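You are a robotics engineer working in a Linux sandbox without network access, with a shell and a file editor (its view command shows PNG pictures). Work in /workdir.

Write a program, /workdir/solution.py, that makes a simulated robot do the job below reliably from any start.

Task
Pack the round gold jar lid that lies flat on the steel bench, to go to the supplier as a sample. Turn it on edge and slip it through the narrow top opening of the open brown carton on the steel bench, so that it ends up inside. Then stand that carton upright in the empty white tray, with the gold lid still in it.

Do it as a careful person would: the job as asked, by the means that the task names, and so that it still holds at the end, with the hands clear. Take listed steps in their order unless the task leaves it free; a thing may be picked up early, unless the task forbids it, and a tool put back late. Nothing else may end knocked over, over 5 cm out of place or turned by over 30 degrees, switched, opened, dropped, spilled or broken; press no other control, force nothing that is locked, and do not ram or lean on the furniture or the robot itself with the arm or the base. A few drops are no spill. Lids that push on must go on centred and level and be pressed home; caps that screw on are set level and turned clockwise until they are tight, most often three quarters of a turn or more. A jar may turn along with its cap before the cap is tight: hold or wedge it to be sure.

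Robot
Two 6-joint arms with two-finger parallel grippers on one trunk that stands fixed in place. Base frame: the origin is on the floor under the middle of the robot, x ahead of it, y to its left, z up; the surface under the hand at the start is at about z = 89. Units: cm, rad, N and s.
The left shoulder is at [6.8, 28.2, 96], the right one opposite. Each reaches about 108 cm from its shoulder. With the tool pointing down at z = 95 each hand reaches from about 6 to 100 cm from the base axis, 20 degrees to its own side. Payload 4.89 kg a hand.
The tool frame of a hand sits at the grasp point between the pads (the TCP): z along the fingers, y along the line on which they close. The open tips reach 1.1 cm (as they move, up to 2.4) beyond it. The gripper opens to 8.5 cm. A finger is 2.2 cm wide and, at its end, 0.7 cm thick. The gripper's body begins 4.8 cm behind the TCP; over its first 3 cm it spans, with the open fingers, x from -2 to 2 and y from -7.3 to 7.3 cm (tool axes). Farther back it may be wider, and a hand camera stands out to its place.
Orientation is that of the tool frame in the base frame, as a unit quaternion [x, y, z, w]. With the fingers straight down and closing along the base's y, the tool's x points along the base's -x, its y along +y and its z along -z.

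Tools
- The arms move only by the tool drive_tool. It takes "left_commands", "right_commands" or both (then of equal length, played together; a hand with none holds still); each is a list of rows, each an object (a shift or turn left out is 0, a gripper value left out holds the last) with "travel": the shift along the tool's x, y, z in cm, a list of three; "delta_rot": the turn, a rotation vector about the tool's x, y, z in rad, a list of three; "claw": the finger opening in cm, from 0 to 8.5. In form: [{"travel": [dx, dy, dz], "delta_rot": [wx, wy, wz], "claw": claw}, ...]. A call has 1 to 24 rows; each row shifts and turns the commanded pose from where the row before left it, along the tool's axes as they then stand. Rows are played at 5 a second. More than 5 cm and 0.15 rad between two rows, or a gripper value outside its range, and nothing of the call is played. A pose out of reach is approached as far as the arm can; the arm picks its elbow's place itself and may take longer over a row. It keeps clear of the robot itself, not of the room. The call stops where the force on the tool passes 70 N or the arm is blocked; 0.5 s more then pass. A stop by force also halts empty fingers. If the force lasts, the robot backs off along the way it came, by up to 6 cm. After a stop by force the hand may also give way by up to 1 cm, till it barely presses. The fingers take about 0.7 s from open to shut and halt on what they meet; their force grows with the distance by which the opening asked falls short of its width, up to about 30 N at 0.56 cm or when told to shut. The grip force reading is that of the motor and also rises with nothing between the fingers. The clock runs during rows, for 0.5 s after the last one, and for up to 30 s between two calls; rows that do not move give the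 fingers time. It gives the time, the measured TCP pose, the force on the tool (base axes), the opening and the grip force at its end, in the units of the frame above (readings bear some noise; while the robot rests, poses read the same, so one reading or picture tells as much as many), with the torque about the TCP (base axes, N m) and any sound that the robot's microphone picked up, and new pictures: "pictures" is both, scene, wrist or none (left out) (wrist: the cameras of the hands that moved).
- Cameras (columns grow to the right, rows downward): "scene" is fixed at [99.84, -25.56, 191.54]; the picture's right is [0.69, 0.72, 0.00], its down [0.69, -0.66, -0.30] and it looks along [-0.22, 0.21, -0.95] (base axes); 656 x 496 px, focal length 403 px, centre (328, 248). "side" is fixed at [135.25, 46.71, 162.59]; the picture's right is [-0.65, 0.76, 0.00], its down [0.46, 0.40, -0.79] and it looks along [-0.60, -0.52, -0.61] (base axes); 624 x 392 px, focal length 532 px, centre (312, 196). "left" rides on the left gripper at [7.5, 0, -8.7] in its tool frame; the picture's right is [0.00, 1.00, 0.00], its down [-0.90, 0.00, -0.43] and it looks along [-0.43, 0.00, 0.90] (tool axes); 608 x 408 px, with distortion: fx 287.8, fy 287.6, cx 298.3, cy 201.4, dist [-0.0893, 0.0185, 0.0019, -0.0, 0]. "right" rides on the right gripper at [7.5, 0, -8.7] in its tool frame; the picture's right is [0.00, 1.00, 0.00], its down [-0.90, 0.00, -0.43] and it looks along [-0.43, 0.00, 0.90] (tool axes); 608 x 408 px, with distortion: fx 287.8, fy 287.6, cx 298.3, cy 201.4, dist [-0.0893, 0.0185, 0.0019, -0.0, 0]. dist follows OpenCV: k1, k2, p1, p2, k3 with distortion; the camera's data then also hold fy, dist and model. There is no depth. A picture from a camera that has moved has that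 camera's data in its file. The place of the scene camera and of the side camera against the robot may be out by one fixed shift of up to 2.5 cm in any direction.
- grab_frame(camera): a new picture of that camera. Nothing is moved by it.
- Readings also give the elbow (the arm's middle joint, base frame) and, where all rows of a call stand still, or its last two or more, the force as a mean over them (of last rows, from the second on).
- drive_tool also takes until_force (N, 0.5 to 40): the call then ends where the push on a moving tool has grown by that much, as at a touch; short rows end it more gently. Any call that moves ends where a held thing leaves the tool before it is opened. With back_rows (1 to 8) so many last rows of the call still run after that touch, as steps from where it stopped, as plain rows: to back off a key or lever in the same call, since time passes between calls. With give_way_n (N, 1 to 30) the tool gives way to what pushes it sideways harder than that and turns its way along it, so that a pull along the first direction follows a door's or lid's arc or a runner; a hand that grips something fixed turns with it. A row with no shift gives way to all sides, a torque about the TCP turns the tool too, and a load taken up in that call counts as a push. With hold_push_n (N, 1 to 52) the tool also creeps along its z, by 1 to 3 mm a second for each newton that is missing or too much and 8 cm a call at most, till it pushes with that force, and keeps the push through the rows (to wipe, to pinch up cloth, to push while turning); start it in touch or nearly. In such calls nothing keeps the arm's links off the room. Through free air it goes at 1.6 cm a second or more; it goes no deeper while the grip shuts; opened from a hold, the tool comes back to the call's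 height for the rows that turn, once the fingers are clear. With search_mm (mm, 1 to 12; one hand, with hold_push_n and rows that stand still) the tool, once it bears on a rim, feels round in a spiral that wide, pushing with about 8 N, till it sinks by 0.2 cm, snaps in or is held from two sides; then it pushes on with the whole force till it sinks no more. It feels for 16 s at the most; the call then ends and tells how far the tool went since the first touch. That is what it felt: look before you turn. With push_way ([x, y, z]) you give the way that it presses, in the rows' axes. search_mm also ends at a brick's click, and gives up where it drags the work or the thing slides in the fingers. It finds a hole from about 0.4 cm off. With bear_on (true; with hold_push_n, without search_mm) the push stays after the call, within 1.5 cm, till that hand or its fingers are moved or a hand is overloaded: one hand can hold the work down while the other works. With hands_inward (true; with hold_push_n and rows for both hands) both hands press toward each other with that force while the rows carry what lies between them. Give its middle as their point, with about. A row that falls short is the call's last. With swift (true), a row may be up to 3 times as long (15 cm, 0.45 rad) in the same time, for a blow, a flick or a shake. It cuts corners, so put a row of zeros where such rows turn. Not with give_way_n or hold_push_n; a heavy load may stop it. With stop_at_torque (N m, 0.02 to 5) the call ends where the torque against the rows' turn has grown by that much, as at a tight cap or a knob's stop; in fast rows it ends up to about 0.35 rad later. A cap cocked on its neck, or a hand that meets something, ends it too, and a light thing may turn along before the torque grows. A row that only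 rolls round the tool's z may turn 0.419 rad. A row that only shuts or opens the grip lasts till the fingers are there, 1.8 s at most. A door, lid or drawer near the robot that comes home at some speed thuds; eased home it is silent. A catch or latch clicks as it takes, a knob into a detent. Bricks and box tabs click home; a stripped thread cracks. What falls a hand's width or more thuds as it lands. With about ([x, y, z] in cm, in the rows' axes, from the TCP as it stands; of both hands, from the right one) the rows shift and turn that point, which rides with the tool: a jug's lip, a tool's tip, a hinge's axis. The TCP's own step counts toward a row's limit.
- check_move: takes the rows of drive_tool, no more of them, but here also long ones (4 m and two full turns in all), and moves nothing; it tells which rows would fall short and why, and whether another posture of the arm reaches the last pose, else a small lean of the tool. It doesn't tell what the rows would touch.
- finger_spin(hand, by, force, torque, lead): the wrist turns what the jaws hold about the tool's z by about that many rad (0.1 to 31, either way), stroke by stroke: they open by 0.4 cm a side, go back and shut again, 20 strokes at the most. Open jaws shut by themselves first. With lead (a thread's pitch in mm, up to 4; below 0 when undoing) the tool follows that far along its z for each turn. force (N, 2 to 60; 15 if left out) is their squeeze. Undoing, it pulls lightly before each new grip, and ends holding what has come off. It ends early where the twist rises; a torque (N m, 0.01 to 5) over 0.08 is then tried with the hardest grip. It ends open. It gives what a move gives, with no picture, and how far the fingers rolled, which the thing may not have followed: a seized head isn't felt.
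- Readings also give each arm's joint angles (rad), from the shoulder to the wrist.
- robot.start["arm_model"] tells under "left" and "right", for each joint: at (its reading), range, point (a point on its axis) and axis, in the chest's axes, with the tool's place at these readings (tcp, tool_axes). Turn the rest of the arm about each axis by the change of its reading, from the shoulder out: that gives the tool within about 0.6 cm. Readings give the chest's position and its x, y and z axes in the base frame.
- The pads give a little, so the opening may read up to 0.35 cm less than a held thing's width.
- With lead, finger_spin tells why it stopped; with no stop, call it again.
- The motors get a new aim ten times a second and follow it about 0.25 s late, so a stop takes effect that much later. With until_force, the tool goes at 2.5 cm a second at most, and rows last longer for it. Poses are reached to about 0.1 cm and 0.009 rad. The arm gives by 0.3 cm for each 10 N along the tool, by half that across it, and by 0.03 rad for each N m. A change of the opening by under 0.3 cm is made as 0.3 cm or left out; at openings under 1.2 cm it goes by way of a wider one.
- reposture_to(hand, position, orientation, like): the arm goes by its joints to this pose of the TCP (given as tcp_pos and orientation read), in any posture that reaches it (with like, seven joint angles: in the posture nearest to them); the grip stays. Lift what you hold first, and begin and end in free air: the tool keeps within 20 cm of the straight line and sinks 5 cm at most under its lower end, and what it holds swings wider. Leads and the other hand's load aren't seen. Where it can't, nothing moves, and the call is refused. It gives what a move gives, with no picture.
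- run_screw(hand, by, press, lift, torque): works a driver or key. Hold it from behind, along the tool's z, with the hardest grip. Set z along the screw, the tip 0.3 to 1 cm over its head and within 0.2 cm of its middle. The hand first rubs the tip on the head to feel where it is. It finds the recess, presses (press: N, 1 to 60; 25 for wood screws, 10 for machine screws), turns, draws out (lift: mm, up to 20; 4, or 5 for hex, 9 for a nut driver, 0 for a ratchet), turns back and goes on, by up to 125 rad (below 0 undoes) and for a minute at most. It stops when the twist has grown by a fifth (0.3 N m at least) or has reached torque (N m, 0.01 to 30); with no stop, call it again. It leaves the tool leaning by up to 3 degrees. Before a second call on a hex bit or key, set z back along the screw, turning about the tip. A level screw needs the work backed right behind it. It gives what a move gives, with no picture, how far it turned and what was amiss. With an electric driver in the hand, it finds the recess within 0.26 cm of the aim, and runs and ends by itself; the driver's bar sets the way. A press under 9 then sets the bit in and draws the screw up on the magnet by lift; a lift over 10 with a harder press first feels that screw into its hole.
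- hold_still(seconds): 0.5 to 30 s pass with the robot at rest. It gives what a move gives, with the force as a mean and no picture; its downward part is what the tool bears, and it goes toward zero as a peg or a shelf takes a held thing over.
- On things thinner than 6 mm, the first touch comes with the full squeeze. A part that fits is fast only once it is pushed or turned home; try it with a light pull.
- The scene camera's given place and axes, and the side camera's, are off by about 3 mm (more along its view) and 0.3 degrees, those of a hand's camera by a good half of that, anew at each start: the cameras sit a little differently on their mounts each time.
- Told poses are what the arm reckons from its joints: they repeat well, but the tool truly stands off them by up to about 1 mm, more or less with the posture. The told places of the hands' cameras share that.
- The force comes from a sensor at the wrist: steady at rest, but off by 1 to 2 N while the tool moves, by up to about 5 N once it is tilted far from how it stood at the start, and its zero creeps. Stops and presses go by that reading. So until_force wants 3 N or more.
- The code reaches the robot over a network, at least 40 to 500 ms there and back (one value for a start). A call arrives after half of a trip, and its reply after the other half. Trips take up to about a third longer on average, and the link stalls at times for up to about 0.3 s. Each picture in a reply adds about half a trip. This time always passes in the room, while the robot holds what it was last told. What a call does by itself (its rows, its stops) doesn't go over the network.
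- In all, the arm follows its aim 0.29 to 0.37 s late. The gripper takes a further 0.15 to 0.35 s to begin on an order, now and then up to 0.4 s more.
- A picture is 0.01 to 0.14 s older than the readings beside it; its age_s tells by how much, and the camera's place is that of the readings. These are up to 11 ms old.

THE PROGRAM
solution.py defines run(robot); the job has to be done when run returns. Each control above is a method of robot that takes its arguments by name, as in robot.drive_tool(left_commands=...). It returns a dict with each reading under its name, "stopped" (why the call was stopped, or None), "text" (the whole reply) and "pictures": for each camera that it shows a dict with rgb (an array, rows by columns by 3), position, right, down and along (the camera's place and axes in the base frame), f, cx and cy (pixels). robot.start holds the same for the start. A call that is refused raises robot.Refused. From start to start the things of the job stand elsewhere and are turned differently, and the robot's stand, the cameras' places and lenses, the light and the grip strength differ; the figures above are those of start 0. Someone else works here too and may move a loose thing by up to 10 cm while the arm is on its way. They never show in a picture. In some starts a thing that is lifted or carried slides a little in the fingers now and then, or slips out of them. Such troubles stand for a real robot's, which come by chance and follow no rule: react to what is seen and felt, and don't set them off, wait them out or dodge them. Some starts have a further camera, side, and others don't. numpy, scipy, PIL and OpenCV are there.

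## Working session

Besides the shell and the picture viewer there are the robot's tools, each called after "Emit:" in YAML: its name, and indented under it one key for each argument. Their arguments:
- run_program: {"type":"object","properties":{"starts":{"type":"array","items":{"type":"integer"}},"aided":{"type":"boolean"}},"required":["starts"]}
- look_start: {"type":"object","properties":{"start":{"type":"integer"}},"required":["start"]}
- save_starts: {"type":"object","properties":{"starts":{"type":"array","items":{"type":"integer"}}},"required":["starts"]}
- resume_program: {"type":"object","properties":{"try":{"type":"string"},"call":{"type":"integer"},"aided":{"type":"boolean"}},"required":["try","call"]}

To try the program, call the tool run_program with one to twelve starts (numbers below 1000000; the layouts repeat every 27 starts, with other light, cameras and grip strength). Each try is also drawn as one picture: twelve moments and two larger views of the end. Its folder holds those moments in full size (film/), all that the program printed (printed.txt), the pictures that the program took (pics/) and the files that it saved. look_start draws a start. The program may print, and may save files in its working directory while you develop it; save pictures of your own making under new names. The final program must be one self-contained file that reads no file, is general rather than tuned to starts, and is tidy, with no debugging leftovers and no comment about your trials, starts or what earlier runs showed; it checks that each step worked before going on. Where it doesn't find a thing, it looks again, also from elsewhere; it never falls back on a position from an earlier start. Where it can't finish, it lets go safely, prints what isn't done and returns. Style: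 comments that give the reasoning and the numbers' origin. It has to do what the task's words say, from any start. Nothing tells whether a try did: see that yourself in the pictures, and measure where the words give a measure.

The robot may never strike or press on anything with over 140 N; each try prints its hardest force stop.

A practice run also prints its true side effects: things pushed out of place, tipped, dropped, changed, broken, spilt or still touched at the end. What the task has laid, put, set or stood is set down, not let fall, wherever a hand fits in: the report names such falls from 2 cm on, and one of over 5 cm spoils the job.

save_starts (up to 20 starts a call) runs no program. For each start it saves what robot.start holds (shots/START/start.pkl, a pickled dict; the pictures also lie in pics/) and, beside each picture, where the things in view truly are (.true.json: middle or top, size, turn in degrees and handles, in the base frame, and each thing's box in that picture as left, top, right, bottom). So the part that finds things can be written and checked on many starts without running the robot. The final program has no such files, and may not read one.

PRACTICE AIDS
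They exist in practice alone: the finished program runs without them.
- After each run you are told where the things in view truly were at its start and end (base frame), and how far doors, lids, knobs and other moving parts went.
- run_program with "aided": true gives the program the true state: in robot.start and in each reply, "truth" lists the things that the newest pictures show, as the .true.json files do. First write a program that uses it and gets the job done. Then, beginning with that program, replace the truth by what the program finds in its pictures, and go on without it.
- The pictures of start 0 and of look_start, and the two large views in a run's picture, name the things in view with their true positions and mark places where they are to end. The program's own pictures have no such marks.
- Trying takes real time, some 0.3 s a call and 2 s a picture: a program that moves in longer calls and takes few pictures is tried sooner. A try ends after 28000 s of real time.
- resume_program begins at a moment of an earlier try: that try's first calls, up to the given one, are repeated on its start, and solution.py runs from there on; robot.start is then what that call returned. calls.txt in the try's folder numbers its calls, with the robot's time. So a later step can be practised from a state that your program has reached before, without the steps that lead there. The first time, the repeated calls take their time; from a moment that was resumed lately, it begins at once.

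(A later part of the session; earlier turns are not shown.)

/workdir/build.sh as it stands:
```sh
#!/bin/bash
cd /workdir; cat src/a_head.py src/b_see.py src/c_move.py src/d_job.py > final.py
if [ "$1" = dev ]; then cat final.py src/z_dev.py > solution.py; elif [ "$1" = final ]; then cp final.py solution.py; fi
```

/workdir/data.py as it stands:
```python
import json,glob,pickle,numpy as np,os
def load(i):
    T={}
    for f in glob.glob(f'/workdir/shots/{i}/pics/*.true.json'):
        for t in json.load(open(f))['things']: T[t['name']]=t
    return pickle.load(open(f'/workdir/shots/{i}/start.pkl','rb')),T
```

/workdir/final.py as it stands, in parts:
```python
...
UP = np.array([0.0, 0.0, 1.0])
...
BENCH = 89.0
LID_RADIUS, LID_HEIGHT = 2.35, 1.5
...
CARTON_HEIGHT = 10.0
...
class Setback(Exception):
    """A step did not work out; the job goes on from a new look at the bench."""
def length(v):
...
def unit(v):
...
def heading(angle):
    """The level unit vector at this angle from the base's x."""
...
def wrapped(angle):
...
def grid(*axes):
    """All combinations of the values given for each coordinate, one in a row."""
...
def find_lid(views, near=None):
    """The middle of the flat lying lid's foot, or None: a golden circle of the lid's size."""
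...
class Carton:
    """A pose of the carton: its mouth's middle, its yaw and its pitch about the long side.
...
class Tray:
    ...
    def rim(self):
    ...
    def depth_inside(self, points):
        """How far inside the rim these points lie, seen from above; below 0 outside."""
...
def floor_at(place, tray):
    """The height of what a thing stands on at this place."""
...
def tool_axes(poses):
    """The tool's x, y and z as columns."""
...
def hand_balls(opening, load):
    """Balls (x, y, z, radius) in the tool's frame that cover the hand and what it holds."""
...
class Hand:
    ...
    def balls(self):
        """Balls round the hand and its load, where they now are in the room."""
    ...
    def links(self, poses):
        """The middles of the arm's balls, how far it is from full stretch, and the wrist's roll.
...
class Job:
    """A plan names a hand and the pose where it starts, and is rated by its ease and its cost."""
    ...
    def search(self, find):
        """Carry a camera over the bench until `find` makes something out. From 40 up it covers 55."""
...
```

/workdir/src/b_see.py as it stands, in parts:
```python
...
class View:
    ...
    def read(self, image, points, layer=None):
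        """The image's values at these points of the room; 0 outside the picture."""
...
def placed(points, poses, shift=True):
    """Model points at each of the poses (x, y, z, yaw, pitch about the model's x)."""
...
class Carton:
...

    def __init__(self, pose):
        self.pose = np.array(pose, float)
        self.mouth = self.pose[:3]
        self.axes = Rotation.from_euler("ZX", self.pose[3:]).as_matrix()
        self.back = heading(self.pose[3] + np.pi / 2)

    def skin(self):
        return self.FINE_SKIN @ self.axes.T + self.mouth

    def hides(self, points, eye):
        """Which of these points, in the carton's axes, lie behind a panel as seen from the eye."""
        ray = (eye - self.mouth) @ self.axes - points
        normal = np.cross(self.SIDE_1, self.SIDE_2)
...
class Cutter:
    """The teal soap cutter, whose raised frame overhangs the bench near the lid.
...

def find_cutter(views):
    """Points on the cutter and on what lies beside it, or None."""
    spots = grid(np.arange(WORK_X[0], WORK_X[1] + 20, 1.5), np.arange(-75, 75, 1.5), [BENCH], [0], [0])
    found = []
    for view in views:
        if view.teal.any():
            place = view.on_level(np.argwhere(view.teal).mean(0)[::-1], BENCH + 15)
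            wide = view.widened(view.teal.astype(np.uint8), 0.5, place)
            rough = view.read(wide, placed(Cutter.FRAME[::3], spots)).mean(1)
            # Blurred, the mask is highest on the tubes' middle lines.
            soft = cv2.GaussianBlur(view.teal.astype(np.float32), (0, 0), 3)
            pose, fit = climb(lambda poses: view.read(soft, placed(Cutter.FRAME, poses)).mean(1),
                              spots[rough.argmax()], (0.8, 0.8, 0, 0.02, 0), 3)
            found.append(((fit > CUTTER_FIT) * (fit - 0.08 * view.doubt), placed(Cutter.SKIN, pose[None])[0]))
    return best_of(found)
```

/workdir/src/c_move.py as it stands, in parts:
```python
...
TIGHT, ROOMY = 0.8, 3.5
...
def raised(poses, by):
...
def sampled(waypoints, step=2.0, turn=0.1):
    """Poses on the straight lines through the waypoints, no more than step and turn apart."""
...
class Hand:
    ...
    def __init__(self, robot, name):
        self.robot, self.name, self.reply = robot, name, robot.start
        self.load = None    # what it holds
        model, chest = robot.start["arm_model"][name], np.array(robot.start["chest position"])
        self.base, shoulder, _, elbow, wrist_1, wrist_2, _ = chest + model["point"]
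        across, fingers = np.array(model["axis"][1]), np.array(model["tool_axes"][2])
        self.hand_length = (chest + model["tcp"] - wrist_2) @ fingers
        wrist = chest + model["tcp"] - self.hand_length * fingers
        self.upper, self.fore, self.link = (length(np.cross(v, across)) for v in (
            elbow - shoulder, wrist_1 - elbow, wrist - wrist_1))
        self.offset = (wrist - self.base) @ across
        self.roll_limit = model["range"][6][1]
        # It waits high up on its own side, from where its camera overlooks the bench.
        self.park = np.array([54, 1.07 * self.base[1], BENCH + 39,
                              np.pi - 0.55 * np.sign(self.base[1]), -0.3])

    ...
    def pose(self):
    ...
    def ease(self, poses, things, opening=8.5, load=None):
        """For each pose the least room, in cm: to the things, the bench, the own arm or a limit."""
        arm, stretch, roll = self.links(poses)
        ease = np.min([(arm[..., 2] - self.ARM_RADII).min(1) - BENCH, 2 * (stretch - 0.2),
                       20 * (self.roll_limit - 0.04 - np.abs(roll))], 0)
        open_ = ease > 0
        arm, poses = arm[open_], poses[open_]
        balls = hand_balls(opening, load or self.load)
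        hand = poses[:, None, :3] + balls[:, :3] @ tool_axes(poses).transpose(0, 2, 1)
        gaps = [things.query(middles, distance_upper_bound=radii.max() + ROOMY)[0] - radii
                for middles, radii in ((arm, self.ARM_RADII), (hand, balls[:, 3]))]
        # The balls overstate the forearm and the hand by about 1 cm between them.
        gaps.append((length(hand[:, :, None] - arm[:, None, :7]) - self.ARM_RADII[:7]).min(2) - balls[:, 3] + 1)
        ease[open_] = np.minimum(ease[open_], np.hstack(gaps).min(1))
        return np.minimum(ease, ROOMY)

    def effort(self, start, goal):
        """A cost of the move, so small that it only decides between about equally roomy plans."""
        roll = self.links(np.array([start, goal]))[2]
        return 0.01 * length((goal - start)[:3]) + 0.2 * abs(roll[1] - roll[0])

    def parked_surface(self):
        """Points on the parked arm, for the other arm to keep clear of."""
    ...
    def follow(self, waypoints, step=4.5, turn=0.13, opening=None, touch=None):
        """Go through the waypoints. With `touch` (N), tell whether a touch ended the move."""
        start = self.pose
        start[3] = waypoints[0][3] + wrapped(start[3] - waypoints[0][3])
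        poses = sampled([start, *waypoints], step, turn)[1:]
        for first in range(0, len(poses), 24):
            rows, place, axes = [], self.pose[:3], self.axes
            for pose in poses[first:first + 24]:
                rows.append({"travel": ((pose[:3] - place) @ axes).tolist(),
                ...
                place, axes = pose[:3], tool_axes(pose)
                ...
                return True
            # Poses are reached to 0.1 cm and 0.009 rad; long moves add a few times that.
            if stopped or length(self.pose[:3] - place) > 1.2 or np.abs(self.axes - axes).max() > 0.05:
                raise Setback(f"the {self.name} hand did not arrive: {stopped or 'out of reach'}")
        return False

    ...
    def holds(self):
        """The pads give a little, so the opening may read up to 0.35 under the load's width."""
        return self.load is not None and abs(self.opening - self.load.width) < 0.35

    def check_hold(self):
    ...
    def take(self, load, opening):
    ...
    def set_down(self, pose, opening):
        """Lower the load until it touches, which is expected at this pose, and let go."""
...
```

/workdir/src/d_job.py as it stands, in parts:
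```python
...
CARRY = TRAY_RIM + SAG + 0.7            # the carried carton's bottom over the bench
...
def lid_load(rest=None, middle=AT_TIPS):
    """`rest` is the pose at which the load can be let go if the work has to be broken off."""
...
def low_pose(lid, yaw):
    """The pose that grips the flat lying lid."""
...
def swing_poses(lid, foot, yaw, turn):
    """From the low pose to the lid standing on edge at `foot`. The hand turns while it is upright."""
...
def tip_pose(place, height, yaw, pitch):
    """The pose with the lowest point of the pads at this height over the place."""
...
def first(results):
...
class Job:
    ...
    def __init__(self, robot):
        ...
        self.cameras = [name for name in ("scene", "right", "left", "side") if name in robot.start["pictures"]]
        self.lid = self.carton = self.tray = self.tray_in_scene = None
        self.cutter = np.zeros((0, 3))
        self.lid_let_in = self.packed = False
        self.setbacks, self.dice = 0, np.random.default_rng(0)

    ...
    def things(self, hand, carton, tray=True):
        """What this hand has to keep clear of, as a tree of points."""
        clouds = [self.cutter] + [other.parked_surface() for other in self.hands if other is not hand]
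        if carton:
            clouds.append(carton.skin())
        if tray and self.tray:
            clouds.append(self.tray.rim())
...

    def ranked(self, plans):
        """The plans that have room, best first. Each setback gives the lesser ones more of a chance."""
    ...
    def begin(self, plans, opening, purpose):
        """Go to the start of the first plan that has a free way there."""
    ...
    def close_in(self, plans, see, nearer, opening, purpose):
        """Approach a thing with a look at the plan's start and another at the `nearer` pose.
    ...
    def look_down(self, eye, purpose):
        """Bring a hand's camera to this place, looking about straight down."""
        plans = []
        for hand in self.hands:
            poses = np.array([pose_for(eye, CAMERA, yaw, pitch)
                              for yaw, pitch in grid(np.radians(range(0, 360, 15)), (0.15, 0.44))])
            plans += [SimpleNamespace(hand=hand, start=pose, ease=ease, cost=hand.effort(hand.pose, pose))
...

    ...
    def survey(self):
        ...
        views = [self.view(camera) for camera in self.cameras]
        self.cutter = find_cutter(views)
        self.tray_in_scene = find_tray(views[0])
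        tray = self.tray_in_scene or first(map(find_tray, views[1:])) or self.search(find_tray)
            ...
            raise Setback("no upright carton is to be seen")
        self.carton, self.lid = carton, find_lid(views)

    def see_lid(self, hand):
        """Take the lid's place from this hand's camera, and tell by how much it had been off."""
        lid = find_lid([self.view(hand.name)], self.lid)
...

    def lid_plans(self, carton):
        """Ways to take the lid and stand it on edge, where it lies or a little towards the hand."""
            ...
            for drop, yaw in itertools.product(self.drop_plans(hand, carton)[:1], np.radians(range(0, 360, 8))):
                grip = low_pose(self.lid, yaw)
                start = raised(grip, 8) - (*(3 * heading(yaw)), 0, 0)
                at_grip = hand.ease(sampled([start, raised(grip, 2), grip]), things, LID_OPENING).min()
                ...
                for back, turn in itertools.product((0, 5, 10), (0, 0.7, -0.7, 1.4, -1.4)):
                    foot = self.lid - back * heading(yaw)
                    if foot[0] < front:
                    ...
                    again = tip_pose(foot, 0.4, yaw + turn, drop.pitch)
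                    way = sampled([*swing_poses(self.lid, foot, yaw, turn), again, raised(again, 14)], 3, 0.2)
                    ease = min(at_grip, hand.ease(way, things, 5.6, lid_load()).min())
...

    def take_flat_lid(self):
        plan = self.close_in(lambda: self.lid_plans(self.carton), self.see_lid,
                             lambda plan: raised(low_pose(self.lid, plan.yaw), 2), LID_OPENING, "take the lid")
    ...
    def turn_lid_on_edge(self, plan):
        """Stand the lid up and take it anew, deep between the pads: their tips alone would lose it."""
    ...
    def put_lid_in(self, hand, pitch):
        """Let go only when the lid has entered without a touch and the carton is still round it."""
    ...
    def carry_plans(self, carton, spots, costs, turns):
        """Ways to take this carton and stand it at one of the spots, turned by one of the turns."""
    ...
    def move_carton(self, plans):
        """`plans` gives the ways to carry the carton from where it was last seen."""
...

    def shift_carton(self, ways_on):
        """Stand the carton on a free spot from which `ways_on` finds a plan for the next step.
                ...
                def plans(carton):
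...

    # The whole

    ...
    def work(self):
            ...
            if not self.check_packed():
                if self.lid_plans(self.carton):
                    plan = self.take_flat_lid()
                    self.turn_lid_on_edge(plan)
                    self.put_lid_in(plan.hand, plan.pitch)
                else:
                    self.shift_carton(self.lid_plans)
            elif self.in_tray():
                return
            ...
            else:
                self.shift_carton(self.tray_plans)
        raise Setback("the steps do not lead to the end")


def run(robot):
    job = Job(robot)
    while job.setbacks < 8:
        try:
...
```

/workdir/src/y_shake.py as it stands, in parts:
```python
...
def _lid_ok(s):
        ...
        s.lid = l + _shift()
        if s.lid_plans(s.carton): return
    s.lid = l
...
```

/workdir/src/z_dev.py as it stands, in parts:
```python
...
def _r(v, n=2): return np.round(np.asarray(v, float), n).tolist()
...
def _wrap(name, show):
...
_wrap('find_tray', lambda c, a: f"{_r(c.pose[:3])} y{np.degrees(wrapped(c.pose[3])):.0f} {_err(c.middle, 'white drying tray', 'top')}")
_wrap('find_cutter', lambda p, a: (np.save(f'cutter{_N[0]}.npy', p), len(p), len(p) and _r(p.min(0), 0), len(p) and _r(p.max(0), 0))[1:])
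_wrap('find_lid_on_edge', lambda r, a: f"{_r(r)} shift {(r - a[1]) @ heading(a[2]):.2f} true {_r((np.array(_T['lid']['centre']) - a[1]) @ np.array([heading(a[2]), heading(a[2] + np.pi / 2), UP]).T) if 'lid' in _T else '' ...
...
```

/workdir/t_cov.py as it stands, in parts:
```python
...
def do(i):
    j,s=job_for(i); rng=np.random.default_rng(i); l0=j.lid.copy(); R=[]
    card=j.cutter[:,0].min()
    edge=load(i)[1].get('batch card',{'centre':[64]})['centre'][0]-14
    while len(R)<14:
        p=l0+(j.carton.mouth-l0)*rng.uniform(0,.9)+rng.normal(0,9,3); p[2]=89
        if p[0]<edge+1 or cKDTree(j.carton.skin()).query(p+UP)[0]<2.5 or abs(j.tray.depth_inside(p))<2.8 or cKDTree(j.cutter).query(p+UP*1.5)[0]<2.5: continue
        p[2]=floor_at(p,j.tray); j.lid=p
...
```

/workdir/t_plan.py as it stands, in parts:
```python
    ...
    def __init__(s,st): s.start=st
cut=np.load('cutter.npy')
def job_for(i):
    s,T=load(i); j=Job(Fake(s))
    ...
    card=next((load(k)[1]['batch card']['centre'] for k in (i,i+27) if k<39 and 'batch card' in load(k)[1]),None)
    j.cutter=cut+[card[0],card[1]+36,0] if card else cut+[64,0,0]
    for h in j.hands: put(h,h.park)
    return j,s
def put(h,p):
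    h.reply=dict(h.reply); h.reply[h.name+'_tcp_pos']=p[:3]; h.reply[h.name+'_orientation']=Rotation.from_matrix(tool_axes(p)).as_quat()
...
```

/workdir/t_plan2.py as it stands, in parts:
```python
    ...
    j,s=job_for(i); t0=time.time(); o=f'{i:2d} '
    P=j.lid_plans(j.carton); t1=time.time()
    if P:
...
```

Emit:
run_program:
  starts: [212]
  aided: true

```text
start 212: the program ran to its end; ended at 201 s after 702 calls; force stops 0; side effects: none; picture: runs/016_start212/film.png
truly, at the start (base frame, cm): lid middle [65.0, 28.5, 89.7], turned -90.0 degrees; box top [52.7, 29.0, 89.4], turned -151.0 degrees; soap box middle [52.7, 29.0, 94.0], turned -151.0 degrees; white drying tray top [79.1, -4.1, 89.4], turned 76.0 degrees; soap box flap middle [54.4, 26.0, 100.7], turned to 135.0 degrees (shut 0.0, open 135.0); drying tray middle [79.1, -4.1, 90.1], turned 76.0 degrees; batch card middle [59.0, -31.0, 89.0], turned -87.0 degrees
truly, at the end (base frame, cm): lid middle [65.0, 28.5, 89.7], turned -90.0 degrees; box top [52.7, 29.0, 89.4], turned -151.0 degrees; soap box middle [52.7, 29.0, 94.0], turned -151.0 degrees; white drying tray top [79.1, -4.1, 89.4], turned 76.0 degrees; soap box flap middle [54.4, 26.0, 100.7], turned to 135.0 degrees (shut 0.0, open 135.0); batch card middle [59.0, -31.0, 89.0], turned -87.0 degrees
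truly, parts that move: soap box flap turns from 0 (shut) to 135 (open) degrees: 135 at the start, 135 to 135 on the way, 135 at the end
20 {'stopped': None, 'text': 'every row is in reach', 'every row is in reach': '', 'pictures': {}}
```

```bash
cd /workdir && cat > t18.py <<'EOF'
from final import *
import pickle,re,lib
from data import load
s,T=load(23)
class Fake:
    def __init__(s,st): s.start=st
j=Job(Fake(s)); H={h.name:h for h in j.hands}
out=pickle.load(open('runs/016_start212/chk.pkl','rb'))
def feats(h,poses):
    arm,stretch,roll=h.links(poses); balls=hand_balls(7,None)
    hand=poses[:,None,:3]+balls[:,:3]@tool_axes(poses).transpose(0,2,1)
    g=(length(hand[:,:,None]-arm[:,None,:7])-h.ARM_RADII[:7]).min(2)-balls[:,3]+1
    z=tool_axes(poses)[...,2]; across=unit(arm[:,8]-arm[:,6]); q5=np.arccos((z*across).sum(1))
    return g.min(1),g.argmin(1),stretch,roll,q5
ok=[]
for n,poses,r in out:
    h=H[n]; g,gi,st,roll,q5=feats(h,poses)
    if 'short' in r['text']:
        k=int(re.search(r'row (\d+):',r['text'])[1])
        print(n,poses[k].round(1).tolist(),f'gap {g[k]:.1f} b{gi[k]} st {st[k]:.1f} roll {roll[k]:.2f} q5 {q5[k]:.2f} |',r['text'][r['text'].index('(row'):][:110])
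    else: ok.append((g.min(),gi[g.argmin()],q5.min(),q5.max()))
ok=np.array(ok); print(np.percentile(ok[:,0],[0,1,3,10,25]).round(2), np.percentile(ok[:,2],[0,1,3,10]).round(2),np.percentile(ok[:,3],[90,97,99,100]).round(2))
EOF
python3 t18.py
```

```text
right [86.6, -26.4, 91.1, -1.0, 1.0] gap 2.5 b7 st 14.6 roll -2.09 q5 2.55 | (row 16: the arm would meet the robot's body; short by 1.5 cm and 0.052 rad; no clear posture reaches the last
left [66.8, 9.2, 91.1, 0.8, 1.0] gap 2.4 b15 st 25.4 roll 1.84 q5 2.60 | (row 18: the arm would meet the robot's body; short by 1.5 cm and 0.07 rad; no clear posture reaches the last 
right [53.1, -20.7, 94.0, -0.8, 1.0] gap 2.4 b7 st 43.1 roll -1.92 q5 2.59 | (row 18: the arm would meet the robot's body; short by 1.6 cm and 0.087 rad; no clear posture reaches the last
left [63.2, 16.8, 119.8, 1.0, 1.0] gap 2.6 b15 st 20.4 roll 1.72 q5 2.61 | (row 19: the arm would meet the robot's body; short by 3.2 cm and 0.0 rad; no clear posture reaches the last p
right [79.7, -27.7, 91.1, -1.2, 1.0] gap 2.5 b7 st 18.5 roll -1.76 q5 2.61 | (row 15: the arm would meet the robot's body; short by 1.1 cm and 0.035 rad; no clear posture reaches the last
right [58.9, -38.7, 94.0, -1.1, 1.0] gap 2.4 b7 st 42.9 roll -2.03 q5 2.57 | (row 16: the arm would meet the robot's body; short by 1.1 cm and 0.07 rad; no clear posture reaches the last 
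right [59.5, -36.3, 94.0, -1.1, 1.0] gap 2.4 b7 st 41.5 roll -1.97 q5 2.58 | (row 16: the arm would meet the robot's body; short by 1.4 cm and 0.07 rad; no clear posture reaches the last 
right [54.2, 7.8, 91.1, -0.4, 1.0] gap 2.4 b7 st 26.9 roll -2.03 q5 2.57 | (row 20: the arm would meet the robot's body; short by 2.3 cm and 0.087 rad; no clear posture reaches the last
left [61.8, 32.3, 91.1, 1.2, 1.0] gap 2.6 b15 st 36.5 roll 1.70 q5 2.61 | (row 15: the arm would meet the robot's body; short by 0.7 cm and 0.035 rad; no clear posture reaches the last
right [72.8, 8.2, 108.0, -0.7, 1.0] gap 2.5 b7 st 6.8 roll -1.75 q5 2.61 | (row 18: the arm would meet the robot's body; short by 0.6 cm and 0.017 rad; no clear posture reaches the last
left [56.7, -11.3, 94.0, 0.5, 1.0] gap 2.4 b15 st 22.0 roll 1.98 q5 2.58 | (row 20: the arm would meet the robot's body; short by 2.2 cm and 0.087 rad; no clear posture reaches the last
left [87.7, 8.4, 94.0, 1.0, 1.0] gap 2.5 b15 st 5.3 roll 1.78 q5 2.61 | (row 17: the arm would meet the robot's body; short by 0.9 cm and 0.035 rad; no clear posture reaches the last
left [55.4, 33.9, 99.2, 1.1, 1.0] gap 2.4 b15 st 43.0 roll 1.88 q5 2.60 | (row 16: the arm would meet the robot's body; short by 1.1 cm and 0.07 rad; no clear posture reaches the last 
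left [85.0, 38.0, 108.0, 1.3, 1.0] gap 2.4 b15 st 12.8 roll 1.91 q5 2.59 | (row 15: the arm would meet the robot's body; short by 1.1 cm and 0.052 rad; no clear posture reaches the last
left [84.4, 9.5, 99.2, 0.9, 1.0] gap 2.4 b15 st 9.0 roll 1.87 q5 2.60 | (row 17: the arm would meet the robot's body; short by 1.4 cm and 0.052 rad; no clear posture reaches the last
left [53.7, 21.4, 99.2, 0.9, 1.0] gap 2.5 b15 st 39.9 roll 1.77 q5 2.61 | (row 17: the arm would meet the robot's body; short by 0.8 cm and 0.052 rad; no clear posture reaches the last
right [50.9, -32.6, 99.2, -1.0, 1.0] gap 2.5 b7 st 48.9 roll -2.07 q5 2.56 | (row 17: the arm would meet the robot's body; short by 0.6 cm and 0.035 rad; no clear posture reaches the last
left [79.0, 26.4, 91.1, 1.2, 1.0] gap 2.4 b15 st 19.3 roll 1.79 q5 2.61 | (row 16: the arm would meet the robot's body; short by 1.2 cm and 0.052 rad; no clear posture reaches the last
right [67.9, 2.3, 99.2, -0.8, 1.0] gap 2.7 b7 st 15.3 roll -1.67 q5 2.62 | (row 24: the arm would meet the robot's body; short by 0.4 cm and 0.017 rad; no clear posture reaches the last
right [59.0, -3.3, 91.1, -0.7, 1.0] gap 2.4 b7 st 28.8 roll -1.83 q5 2.60 | (row 18: the arm would meet the robot's body; short by 1.7 cm and 0.07 rad; no clear posture reaches the last 
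[0.99 1.49 2.6  4.93 6.79] [0.52 0.52 0.53 0.66] [2.17 2.48 2.62 2.62]
```

```bash
cd /workdir && cat >> t18.py <<'EOF'
R=[]
for n,poses,r in out:
    h=H[n]; g,gi,st,roll,q5=feats(h,poses)
    if 'short' not in r['text'] and (g.min()<3.6 or q5.max()>2.45): k=g.argmin(); R.append((round(g[k],2),gi[k],round(q5[k],2),round(abs(roll[k]),2),round(poses[k,4],1)))
print(*sorted(R),sep='\n')
EOF
python3 t18.py | tail -n +22 | sed 's/np.[a-z0-9]*//g' | tr -d '()' | paste - - -
```

```text
0.99, 18, 2.17, 0.41, 1.0	1.02, 18, 2.27, 0.51, 1.0	1.03, 18, 2.43, 1.29, 0.9
1.04, 18, 2.27, 0.51, 1.0	1.22, 18, 2.26, 0.49, 1.0	1.4, 18, 2.12, 0.37, 1.0
1.49, 18, 2.24, 0.48, 1.0	1.49, 18, 2.61, 1.41, 1.0	1.77, 18, 2.23, 0.46, 1.0
1.8, 18, 2.38, 1.37, 0.8	1.91, 18, 2.62, 1.46, 1.0	1.98, 18, 2.15, 0.39, 1.0
1.99, 18, 2.62, 1.47, 1.0	2.0, 18, 2.62, 1.47, 1.0	2.01, 18, 2.62, 1.47, 1.0
2.12, 18, 2.21, 0.44, 1.0	2.14, 18, 2.17, 0.4, 1.0	2.33, 18, 2.62, 1.51, 1.0
2.4, 18, 2.09, 0.33, 1.0	2.49, 7, 2.56, 2.07, 1.0	2.6, 18, 2.12, 0.36, 1.0
2.61, 18, 2.17, 0.4, 1.0	2.73, 18, 1.96, 0.24, 1.0	2.75, 15, 2.62, 1.64, 1.0
2.76, 18, 2.62, 1.56, 1.0	2.81, 18, 2.03, 0.29, 1.0	2.88, 15, 2.51, 2.22, 1.0
2.93, 15, 2.51, 2.23, 1.0	2.93, 15, 2.51, 2.24, 1.0	2.93, 15, 2.51, 2.24, 1.0
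2.94, 18, 2.02, 0.28, 1.0	2.95, 15, 2.51, 2.24, 1.0	2.96, 15, 2.51, 2.24, 1.0
3.05, 15, 2.5, 2.27, 1.0	3.07, 15, 2.5, 2.27, 1.0	3.12, 15, 2.49, 2.28, 1.0
3.16, 15, 2.49, 2.29, 1.0	3.29, 15, 2.48, 2.32, 1.0	3.33, 7, 2.47, 2.32, 1.0
3.38, 15, 2.47, 2.33, 1.0	3.38, 15, 2.47, 2.33, 1.0	3.56, 18, 2.12, 0.36, 1.0
```

```bash
cd /workdir && python3 - <<'EOF'
def sub(path, old, new):
    s = open(path).read()
    assert s.count(old) == 1, (path, old, s.count(old))
    open(path, 'w').write(s.replace(old, new))
sub('src/b_see.py', '''BLOCK])


def find_cutter(views):
    """Points on the cutter and on what lies beside it, or None."""
''', '''BLOCK])

    def __init__(self, pose):
        self.pose = np.array(pose, float)

    def skin(self):
        return placed(self.SKIN, self.pose[None])[0]


def find_cutter(views):
    """The cutter, or None: the place at which the most of its frame shows teal."""
''')
sub('src/b_see.py', "placed(Cutter.SKIN, pose[None])[0]))", "Cutter(pose)))")
sub('src/d_job.py', '''        self.lid = self.carton = self.tray = self.tray_in_scene = None
        self.cutter = np.zeros((0, 3))
''', '''        self.lid = self.carton = self.tray = self.tray_in_scene = self.cutter = None
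''')
sub('src/d_job.py', '''        clouds = [self.cutter] + [other.parked_surface() for other in self.hands if other is not hand]
        if carton:
            clouds.append(carton.skin())
''', '''        clouds = [other.parked_surface() for other in self.hands if other is not hand]
        clouds += [thing.skin() for thing in (self.cutter, carton) if thing]
''')
sub('src/d_job.py', '''        self.cutter = find_cutter(views)
''', '''        self.cutter = self.cutter or find_cutter(views) or self.search(lambda view: find_cutter([view]))
''')
sub('src/d_job.py', "while job.setbacks < 8:", "while job.setbacks < 14:")
sub('src/c_move.py', '''        # The balls overstate the forearm and the hand by about 1 cm between them.
        gaps.append((length(hand[:, :, None] - arm[:, None, :7]) - self.ARM_RADII[:7]).min(2) - balls[:, 3] + 1)
''', '''        # The robot's own guard lets the balls come 1 nearer to the forearm, but stops the jaws' 1.2 sooner.
        radii = balls[:, 3] + np.where(np.abs(balls[:, 1]) > 5, 1.2, -1)
        gaps.append((length(hand[:, :, None] - arm[:, None, :7]) - self.ARM_RADII[:7]).min(2) - radii)
''')
sub('src/c_move.py', '''        """A cost of the move, so small that it only decides between about equally roomy plans."""
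        roll = self.links(np.array([start, goal]))[2]
        return 0.01 * length((goal - start)[:3]) + 0.2 * abs(roll[1] - roll[0])
''', '''        """A cost of the move. Its length only decides between about equally roomy plans.

        A goal near a pose at which the arm got stuck costs more than any room makes up for;
        there a turn counts by the way of the wrist, which lies 20 behind the fingers.
        """
        roll = self.links(np.array([start, goal]))[2]
        stuck = sum(length((goal - p)[:3]) + 20 * length(wrapped((goal - p)[3:])) < 18 for p in self.stuck_at)
        return 0.01 * length((goal - start)[:3]) + 0.2 * abs(roll[1] - roll[0]) + 2 * ROOMY * stuck
''')
sub('src/c_move.py', '''        self.load = None    # what it holds
''', '''        self.load, self.stuck_at = None, []     # what it holds; the poses at which it could not go on
''')
sub('src/c_move.py', '''            # Poses are reached to 0.1 cm and 0.009 rad; long moves add a few times that.
            if stopped or length(self.pose[:3] - place) > 1.2 or np.abs(self.axes - axes).max() > 0.05:
''', '''            if stopped and self.load:
                self.check_hold()
            # Poses are reached to 0.1 cm and 0.009 rad; long moves add a few times that.
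            if stopped or length(self.pose[:3] - place) > 1.2 or np.abs(self.axes - axes).max() > 0.05:
                self.stuck_at.append(self.pose)
''')
sub('src/z_dev.py', "_wrap('find_cutter', lambda p, a: (np.save(f'cutter{_N[0]}.npy', p), len(p), len(p) and _r(p.min(0), 0), len(p) and _r(p.max(0), 0))[1:])", "_wrap('find_cutter', lambda c, a: _r(c.pose))")
sub('t_plan.py', "    j.cutter=cut+[card[0],card[1]+36,0] if card else cut+[64,0,0]\n", "    j.cutter=Cutter([*PIV[i%27]+(-.5,-.3,0),0,0])\n")
sub('t_plan.py', "cut=np.load('cutter.npy')\n", "import pickle; PIV=pickle.load(open('piv.pkl','rb')); PIV[16]=np.array([95,50,89.])\n")
sub('t_cov.py', "    card=j.cutter[:,0].min()\n", "")
sub('t_cov.py', "cKDTree(j.cutter)", "cKDTree(j.cutter.skin())")
EOF
./build.sh && python3 t_plan2.py
```

```text
 0 left n7 yaw -80 back 5 turn -1.4 pitch -0.44 e3.5 way 2 drop side 1 e3.5 way (6, 13, 109) | NO CARRY 0.3 0.0
 1 left n25 yaw -104 back 0 turn 0 pitch 0 e3.5 way 2 drop side 1 e3.5 way (2, 13, 108) | right -1 0 depth 11.3 turn -20 e3.5 0.5 0.6
 2 left n33 yaw -112 back 5 turn 0.7 pitch 0 e3.5 way 2 drop side 1 e3.5 way (2, 17, 108) | right -1 0 depth 11.3 turn -40 e3.5 0.5 0.7
 3 left n13 yaw -80 back 0 turn 0 pitch 0 e3.5 way 2 drop side -1 e3.5 way (6, 26, 108) | right 1 0.26 depth 11.3 turn 0 e3.5 0.3 0.3
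 4 left n19 yaw -80 back 0 turn -0.7 pitch -0.44 e3.5 way 2 drop side 1 e3.5 way (6, 22, 109) | right -1 0 depth 11.3 turn 0 e3.5 0.2 0.3
 5 left n16 yaw -80 back 0 turn 0 pitch 0 e3.5 way 2 drop side -1 e3.5 way (6, 15, 108) | right -1 0 depth 11.3 turn 0 e3.5 0.2 0.4
 6 left n15 yaw -112 back 10 turn -0.7 pitch 0 e3.5 way 2 drop side 1 e3.5 way (6, 15, 108) | right -1 0 depth 9.0 turn 0 e1.6 0.4 0.2
 7 left n26 yaw -112 back 0 turn 0 pitch 0 e3.5 way 2 drop side -1 e3.5 way (6, 16, 108) | right -1 0.26 depth 11.3 turn 0 e3.5 0.3 0.4
 8 left n19 yaw -96 back 0 turn 0 pitch 0 e3.5 way 2 drop side 1 e3.5 way (2, 14, 108) | left -1 0 depth 11.3 turn 0 e3.5 0.4 1.2
 9 left n16 yaw -88 back 0 turn 0 pitch 0 e3.5 way 2 drop side 1 e3.5 way (2, 14, 108) | right 1 0.26 depth 11.3 turn -200 e3.5 0.2 0.2
10 left n12 yaw -80 back 0 turn 0 pitch 0 e3.5 way 2 drop side 1 e3.5 way (2, 13, 108) | right 1 0.26 depth 9.9 turn 120 e3.5 0.2 0.1
11 left n25 yaw -96 back 0 turn -0.7 pitch -0.44 e3.5 way 2 drop side 1 e3.5 way (6, 27, 109) | right -1 0.26 depth 11.3 turn -20 e3.5 0.2 0.2
12 left n25 yaw -96 back 0 turn 0 pitch 0 e3.5 way 2 drop side 1 e3.5 way (2, 18, 108) | right -1 0 depth 11.3 turn 0 e3.5 0.2 0.4
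13 left n49 yaw -104 back 5 turn 0 pitch 0 e3.5 way 2 drop side -1 e3.5 way (6, 14, 108) | right -1 0 depth 11.3 turn 0 e3.5 0.4 0.4
14 left n15 yaw -88 back 0 turn 0 pitch 0 e3.5 way 2 drop side 1 e3.5 way (2, 12, 108) | left -1 0 depth 11.3 turn 0 e3.5 0.2 1.2
15 left n17 yaw -88 back 0 turn -0.7 pitch 0 e3.4 way 2 drop side -1 e3.5 way (6, 15, 108) | right -1 0 depth 11.3 turn 0 e3.5 0.3 0.5
16 left n22 yaw -104 back 0 turn 0 pitch 0 e3.5 way 2 drop side 1 e3.5 way (6, 14, 108) | right 1 0 depth 11.3 turn 0 e2.2 0.6 0.3
17 left n18 yaw -64 back 0 turn 0 pitch 0 e3.5 way 2 drop side 1 e3.5 way (2, 13, 108) | right 1 0 depth 11.3 turn 0 e3.5 0.3 0.5
18 left n16 yaw -96 back 0 turn 0 pitch 0 e3.4 way 6 drop side -1 e3.5 way (6, 13, 108) | right -1 0.26 depth 11.3 turn 0 e3.5 0.5 0.4
19 left n18 yaw -96 back 0 turn 0 pitch 0 e3.5 way 2 drop side 1 e3.5 way (2, 18, 108) | right 1 0 depth 11.3 turn 0 e3.5 0.4 1.2
20 left n24 yaw -96 back 0 turn 0 pitch 0 e3.5 way 2 drop side 1 e3.5 way (2, 16, 108) | right 1 0 depth 11.3 turn 0 e3.5 0.5 0.4
21 NO PICK | left -1 0.26 depth 11.3 turn 0 e3.5 0.1 0.5
22 right n40 yaw 136 back 0 turn 0 pitch 0 e3.4 way 2 drop side -1 e3.5 way (2, 11, 108) | right 1 0 depth 11.3 turn 0 e3.5 0.3 0.7
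23 left n21 yaw -104 back 10 turn 0 pitch 0 e3.0 way 2 drop side 1 e3.5 way (6, 13, 108) | left -1 0.26 depth 11.3 turn 0 e3.5 0.6 0.7
24 left n28 yaw -88 back 0 turn 0 pitch 0 e3.5 way 2 drop side 1 e3.5 way (6, 13, 108) | right 1 0 depth 11.3 turn 0 e3.5 0.6 0.7
25 left n23 yaw -104 back 0 turn 0 pitch 0 e3.5 way 2 drop side -1 e3.5 way (6, 21, 108) | right -1 0.52 depth 11.3 turn 0 e3.5 0.5 0.3
26 NO PICK | right 1 0.52 depth 11.3 turn 80 e3.4 0.2 0.3
```

```bash
cd /workdir && cat runs/01[0125]*/log.txt | grep -o " o[67]\.[0-9]* g[0-9.]*" | awk '{o=substr($1,2); g=substr($2,2); if (g+0>1) print o, g}' | sort -n | awk 'NR==1||NR%12==0{printf "%s/%s  ",$1,$2} END{print $1"/"$2}'; cat runs/01[0125]*/log.txt | grep -o " o[67]\.[0-9]* g[0-9.]*" | awk '{o=substr($1,2); g=substr($2,2); if (g+0>1) print g, o}' | sort -n | head -5; echo lid; cat runs/01[0125]*/log.txt | grep -o " o4\.[0-9]* g[0-9.]*" | awk '{o=substr($1,2); g=substr($2,2); print g, o}' | sort -n | head -8 | tr '\n' ';'; (time python3 t_cov.py) 2>&1 | tail -6
```

```text
7.2/16.0  7.23/15.0  7.24/14.2  7.25/10.8  7.25/13.5  7.25/14.0  7.27/10.8  7.27/9.3  7.28/10.3  7.28/11.4  7.28/9.5  7.29/11.8  7.3/11.8  7.3/9.3  7.33/7.9
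7.0 7.29
7.2 7.29
7.3 7.33
7.4 7.29
7.4 7.31
lid
1.4 4.6;11.2 4.64;18.9 4.67;19.1 4.67;20.0 4.71;20.8 4.6;20.9 4.6;20.9 4.72;Counter({'ok': 337, 'shift top': 16, 'FAIL top': 15, 'FAIL notop': 4, 'shift notop': 4, 'FAIL tray top': 2})
[(0, 81, 1), (0, 91, 14), (0, 95, 27), (0, 91, 22), (0, 89, 1), (3, 97, 14), (4, 89, -8), (7, 67, -9), (8, 74, 13), (8, 57, 6), (8, 87, 31), (8, 75, 12), (12, 71, -8), (12, 62, -5), (12, 62, -3), (14, 81, 19), (17, 57, 15), (17, 57, 16), (17, 57, 14), (17, 90, 5), (21, 83, 10)]

real	2m31.652s
user	4m52.371s
sys	0m0.500s
```

```bash
cd /workdir && python3 - <<'EOF'
def sub(path, old, new):
    s = open(path).read()
    assert s.count(old) == 1, (path, old, s.count(old))
    open(path, 'w').write(s.replace(old, new))
sub('src/c_move.py', '''        """The pads give a little, so the opening may read up to 0.35 under the load's width."""
        return self.load is not None and abs(self.opening - self.load.width) < 0.35
''', '''        """The opening may read 0.35 under the load's width; jaws that shut on air show under 1 N."""
        return (self.load is not None and abs(self.opening - self.load.width) < 0.35
                and self.reply[self.name + "_grasp_force"] > 3)
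''')
sub('src/d_job.py', '''        self.lid_let_in = self.packed = False
''', '''        self.ground = np.zeros((0, 3))      # places where things were seen, so that there is bench
        self.lid_let_in = self.packed = False
''')
sub('src/d_job.py', '''        self.carton, self.lid = carton, find_lid(views)
''', '''        self.carton, self.lid = carton, find_lid(views)
        places = (self.tray.rim(), carton.mouth, self.lid, self.cutter and self.cutter.pose[:3])
        self.ground = np.vstack([self.ground, *(place for place in places if place is not None)])
''')
s=open('src/d_job.py').read()
a=s.index('    def shift_carton(self, ways_on):'); b=s.index('    # The whole')
s=s[:a]+'''    # Making room

    def free_spots(self, near):
        """Spots of bare bench between the places where things were seen, the nearest first."""
        spots = grid(range(-30, 31, 6), range(-30, 31, 6), [0]) + (*near[:2], BENCH)
        spots = spots[(Delaunay(self.ground[:, :2]).find_simplex(spots[:, :2]) >= 0)
                      & (self.tray.depth_inside(spots) < -7.5)]
        return spots[np.argsort(length(spots - near))]

    def shift_carton(self, ways_on):
        """Stand the carton where `ways_on` finds a plan for the next step. Tell if there is such a place."""
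        for spot in self.free_spots(self.carton.mouth):
            if self.lid is not None and length(spot - self.lid) < 10:
                continue
            for turn in np.radians((0, 45, -45, 90, -90, 135, -135, 180)):
                there = Carton([*(spot + CARTON_HEIGHT * UP), self.carton.pose[3] + turn, 0])

                def plans(carton):
                    return self.carry_plans(carton, spot[None], np.zeros(1),
                                            [(there.pose[3] - carton.pose[3]) % (2 * np.pi)])

                if plans(self.carton) and ways_on(there):
                    self.move_carton(plans)
                    return True
        return False

    def lift_plans(self, spot):
        """Ways to take the flat lid from above and lay it down at the spot."""
        plans = []
        for hand in self.hands:
            things = self.things(hand, self.carton)
            for yaw, pitch in grid(np.radians(range(0, 360, 15)), (0, 0.35, -0.35)):
                grip, goal = (tip_pose(place, 0.3, yaw, pitch) for place in (self.lid, spot))
                poses = np.array([raised(pose, by) for pose in (grip, goal) for by in (0, 3, 6, 9)])
                plans.append(SimpleNamespace(hand=hand, start=poses[3], goal=goal, yaw=yaw, pitch=pitch,
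                                             ease=hand.ease(poses, things, 6).min(),
                                             cost=abs(pitch) + hand.effort(hand.pose, grip)))
        return self.ranked(plans)

    def shift_lid(self):
        """Lay the lid where the low grip has room. Tell if there is such a place."""
        spot = first(spot for spot in self.free_spots(self.lid)
                     if self.lift_plans(spot) and len(self.lid_plans(spot, self.carton)) > 5)
        if spot is None:
            return False
        plan = self.close_in(lambda: self.lift_plans(spot), self.see_lid,
                             lambda plan: tip_pose(self.lid, 3, plan.yaw, plan.pitch), 6, "shift the lid")
        hand, grip = plan.hand, tip_pose(self.lid, 0.3, plan.yaw, plan.pitch)
        if hand.follow([grip], 0.5, touch=5):
            raise Setback("the fingers met something beside the lid")
        hand.take(lid_load(grip, (self.lid + UP * LID_HEIGHT / 2 - grip[:3]) @ tool_axes(grip)), 3.8)
        hand.follow([raised(grip, CARRY)], 1.5)
        self.begin([SimpleNamespace(hand=hand, start=raised(plan.goal, CARRY))], None, "carry the lid")
        hand.set_down(plan.goal, 6)
        self.lid = spot
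        hand.follow([raised(plan.goal, 9)], 2)
        return True

'''+s[b:]
open('src/d_job.py','w').write(s)
sub('src/d_job.py', '''    def lid_plans(self, carton):''', '''    def lid_plans(self, lid, carton):''')
sub('src/d_job.py', '''        plans = []
        # The bench reaches at least as near to the robot as the things that stand on it.
        front = min(self.lid[0], self.carton.mouth[0], self.tray.rim()[:, 0].min())
''', '''        plans, front = [], min(lid[0], self.ground[:, 0].min())
''')
sub('src/d_job.py', "grip = low_pose(self.lid, yaw)\n", "grip = low_pose(lid, yaw)\n")
sub('src/d_job.py', "foot = self.lid - back * heading(yaw)", "foot = lid - back * heading(yaw)")
sub('src/d_job.py', "sampled([*swing_poses(self.lid, foot, yaw, turn)", "sampled([*swing_poses(lid, foot, yaw, turn)")
sub('src/d_job.py', "self.close_in(lambda: self.lid_plans(self.carton), self.see_lid,", "self.close_in(lambda: self.lid_plans(self.lid, self.carton), self.see_lid,")
sub('src/d_job.py', '''                if self.lid_plans(self.carton):
                    plan = self.take_flat_lid()
                    self.turn_lid_on_edge(plan)
                    self.put_lid_in(plan.hand, plan.pitch)
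                else:
                    self.shift_carton(self.lid_plans)
''', '''                if self.lid_plans(self.lid, self.carton):
                    plan = self.take_flat_lid()
                    self.turn_lid_on_edge(plan)
                    self.put_lid_in(plan.hand, plan.pitch)
                elif not (self.shift_lid() or self.shift_carton(lambda there: self.lid_plans(self.lid, there))):
                    raise Setback("no room can be made to take the lid")
''')
sub('src/d_job.py', '''            else:
                self.shift_carton(self.tray_plans)
''', '''            elif not self.shift_carton(self.tray_plans):
                raise Setback("the carton cannot be brought within reach of the tray")
''')
sub('t_plan.py', "    for h in j.hands: put(h,h.park)\n", "    for h in j.hands: put(h,h.park)\n    j.ground=np.vstack([j.tray.rim(),j.carton.mouth,j.lid,j.cutter.pose[:3]])\n")
sub('t_plan2.py', "j.lid_plans(j.carton)", "j.lid_plans(j.lid,j.carton)")
sub('src/y_shake.py', "s.lid_plans(s.carton)", "s.lid_plans(s.lid, s.carton)")
EOF
cat > t_cov.py <<'EOF'
from t_plan import *
from multiprocessing import Pool
class Go(Exception): pass
def stop(*a): raise Go
def options(j):
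    j.close_in=stop; o=[]
    for name,f in (('lid',j.shift_lid),('carton',lambda: j.shift_carton(lambda c: j.lid_plans(j.lid,c)))):
        t=time.time()
        try: f()
        except Go: o.append(name)
        o.append('slow'*(time.time()-t>25))
    return ' '.join(filter(None,o)) or 'FAIL'
def do(i):
    j,s=job_for(i); rng=np.random.default_rng(i); l0=j.lid.copy(); R=[]; g0=j.ground
    edge=PIV[i][0]-50
    if not j.lid_plans(j.lid,j.carton): print('layout',i,options(j))
    while len(R)<14:
        p=l0+(j.carton.mouth-l0)*rng.uniform(0,.9)+rng.normal(0,9,3); p[2]=89
        if p[0]<edge+1 or cKDTree(j.carton.skin()).query(p+UP)[0]<2.5 or abs(j.tray.depth_inside(p))<2.8 or cKDTree(j.cutter.skin()).query(p+UP*1.5)[0]<2.5: continue
        p[2]=floor_at(p,j.tray); j.lid=p; j.ground=np.vstack([g0,p])
        R.append((i,*p[:2].round(),'ok' if j.lid_plans(p,j.carton) else options(j)))
    return R
if __name__=='__main__':
    R=sum(Pool(2).map(do,range(27)),[])
    import collections; print(collections.Counter(r[3] for r in R)); print([(r[0],int(r[1]),int(r[2]),r[3]) for r in R if r[3]!='ok' and 'lid' not in r[3]])
EOF
./build.sh; time python3 t_cov.py
```

```text
layout 26 lid carton
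layout 21 carton
Counter({'ok': 336, 'carton': 17, 'lid carton': 13, 'FAIL': 5, 'lid': 4, 'lid slow': 1, 'lid carton slow': 1, 'slow': 1})
[(0, 81, 1, 'carton'), (0, 91, 14, 'FAIL'), (0, 95, 27, 'FAIL'), (0, 91, 22, 'FAIL'), (0, 89, 1, 'FAIL'), (2, 56, 8, 'carton'), (2, 54, 5, 'carton'), (4, 75, -3, 'carton'), (5, 84, 29, 'carton'), (5, 65, 14, 'carton'), (6, 73, 18, 'carton'), (7, 67, -9, 'carton'), (8, 87, 31, 'FAIL'), (9, 67, -1, 'carton'), (17, 57, 15, 'carton'), (17, 57, 16, 'carton'), (17, 57, 14, 'carton'), (17, 90, 5, 'slow'), (21, 68, 23, 'carton'), (21, 65, 22, 'carton'), (21, 71, 24, 'carton'), (22, 49, 2, 'carton'), (23, 59, 28, 'carton')]
real	5m23.274s
user	10m2.819s
sys	0m0.342s
```

```bash
cd /workdir && ./build.sh dev && sed -i "s/shift (\\\\S+) f(\\\\S+) true/shift (\\\\S+)() true/" sm.py && grep -n "shift" sm.py
```

```text
10:        if 'on_edge' in l and 'shift' in l:
11:            m=re.search(r'shift (\S+)() true \[([^,]*)',l)
```

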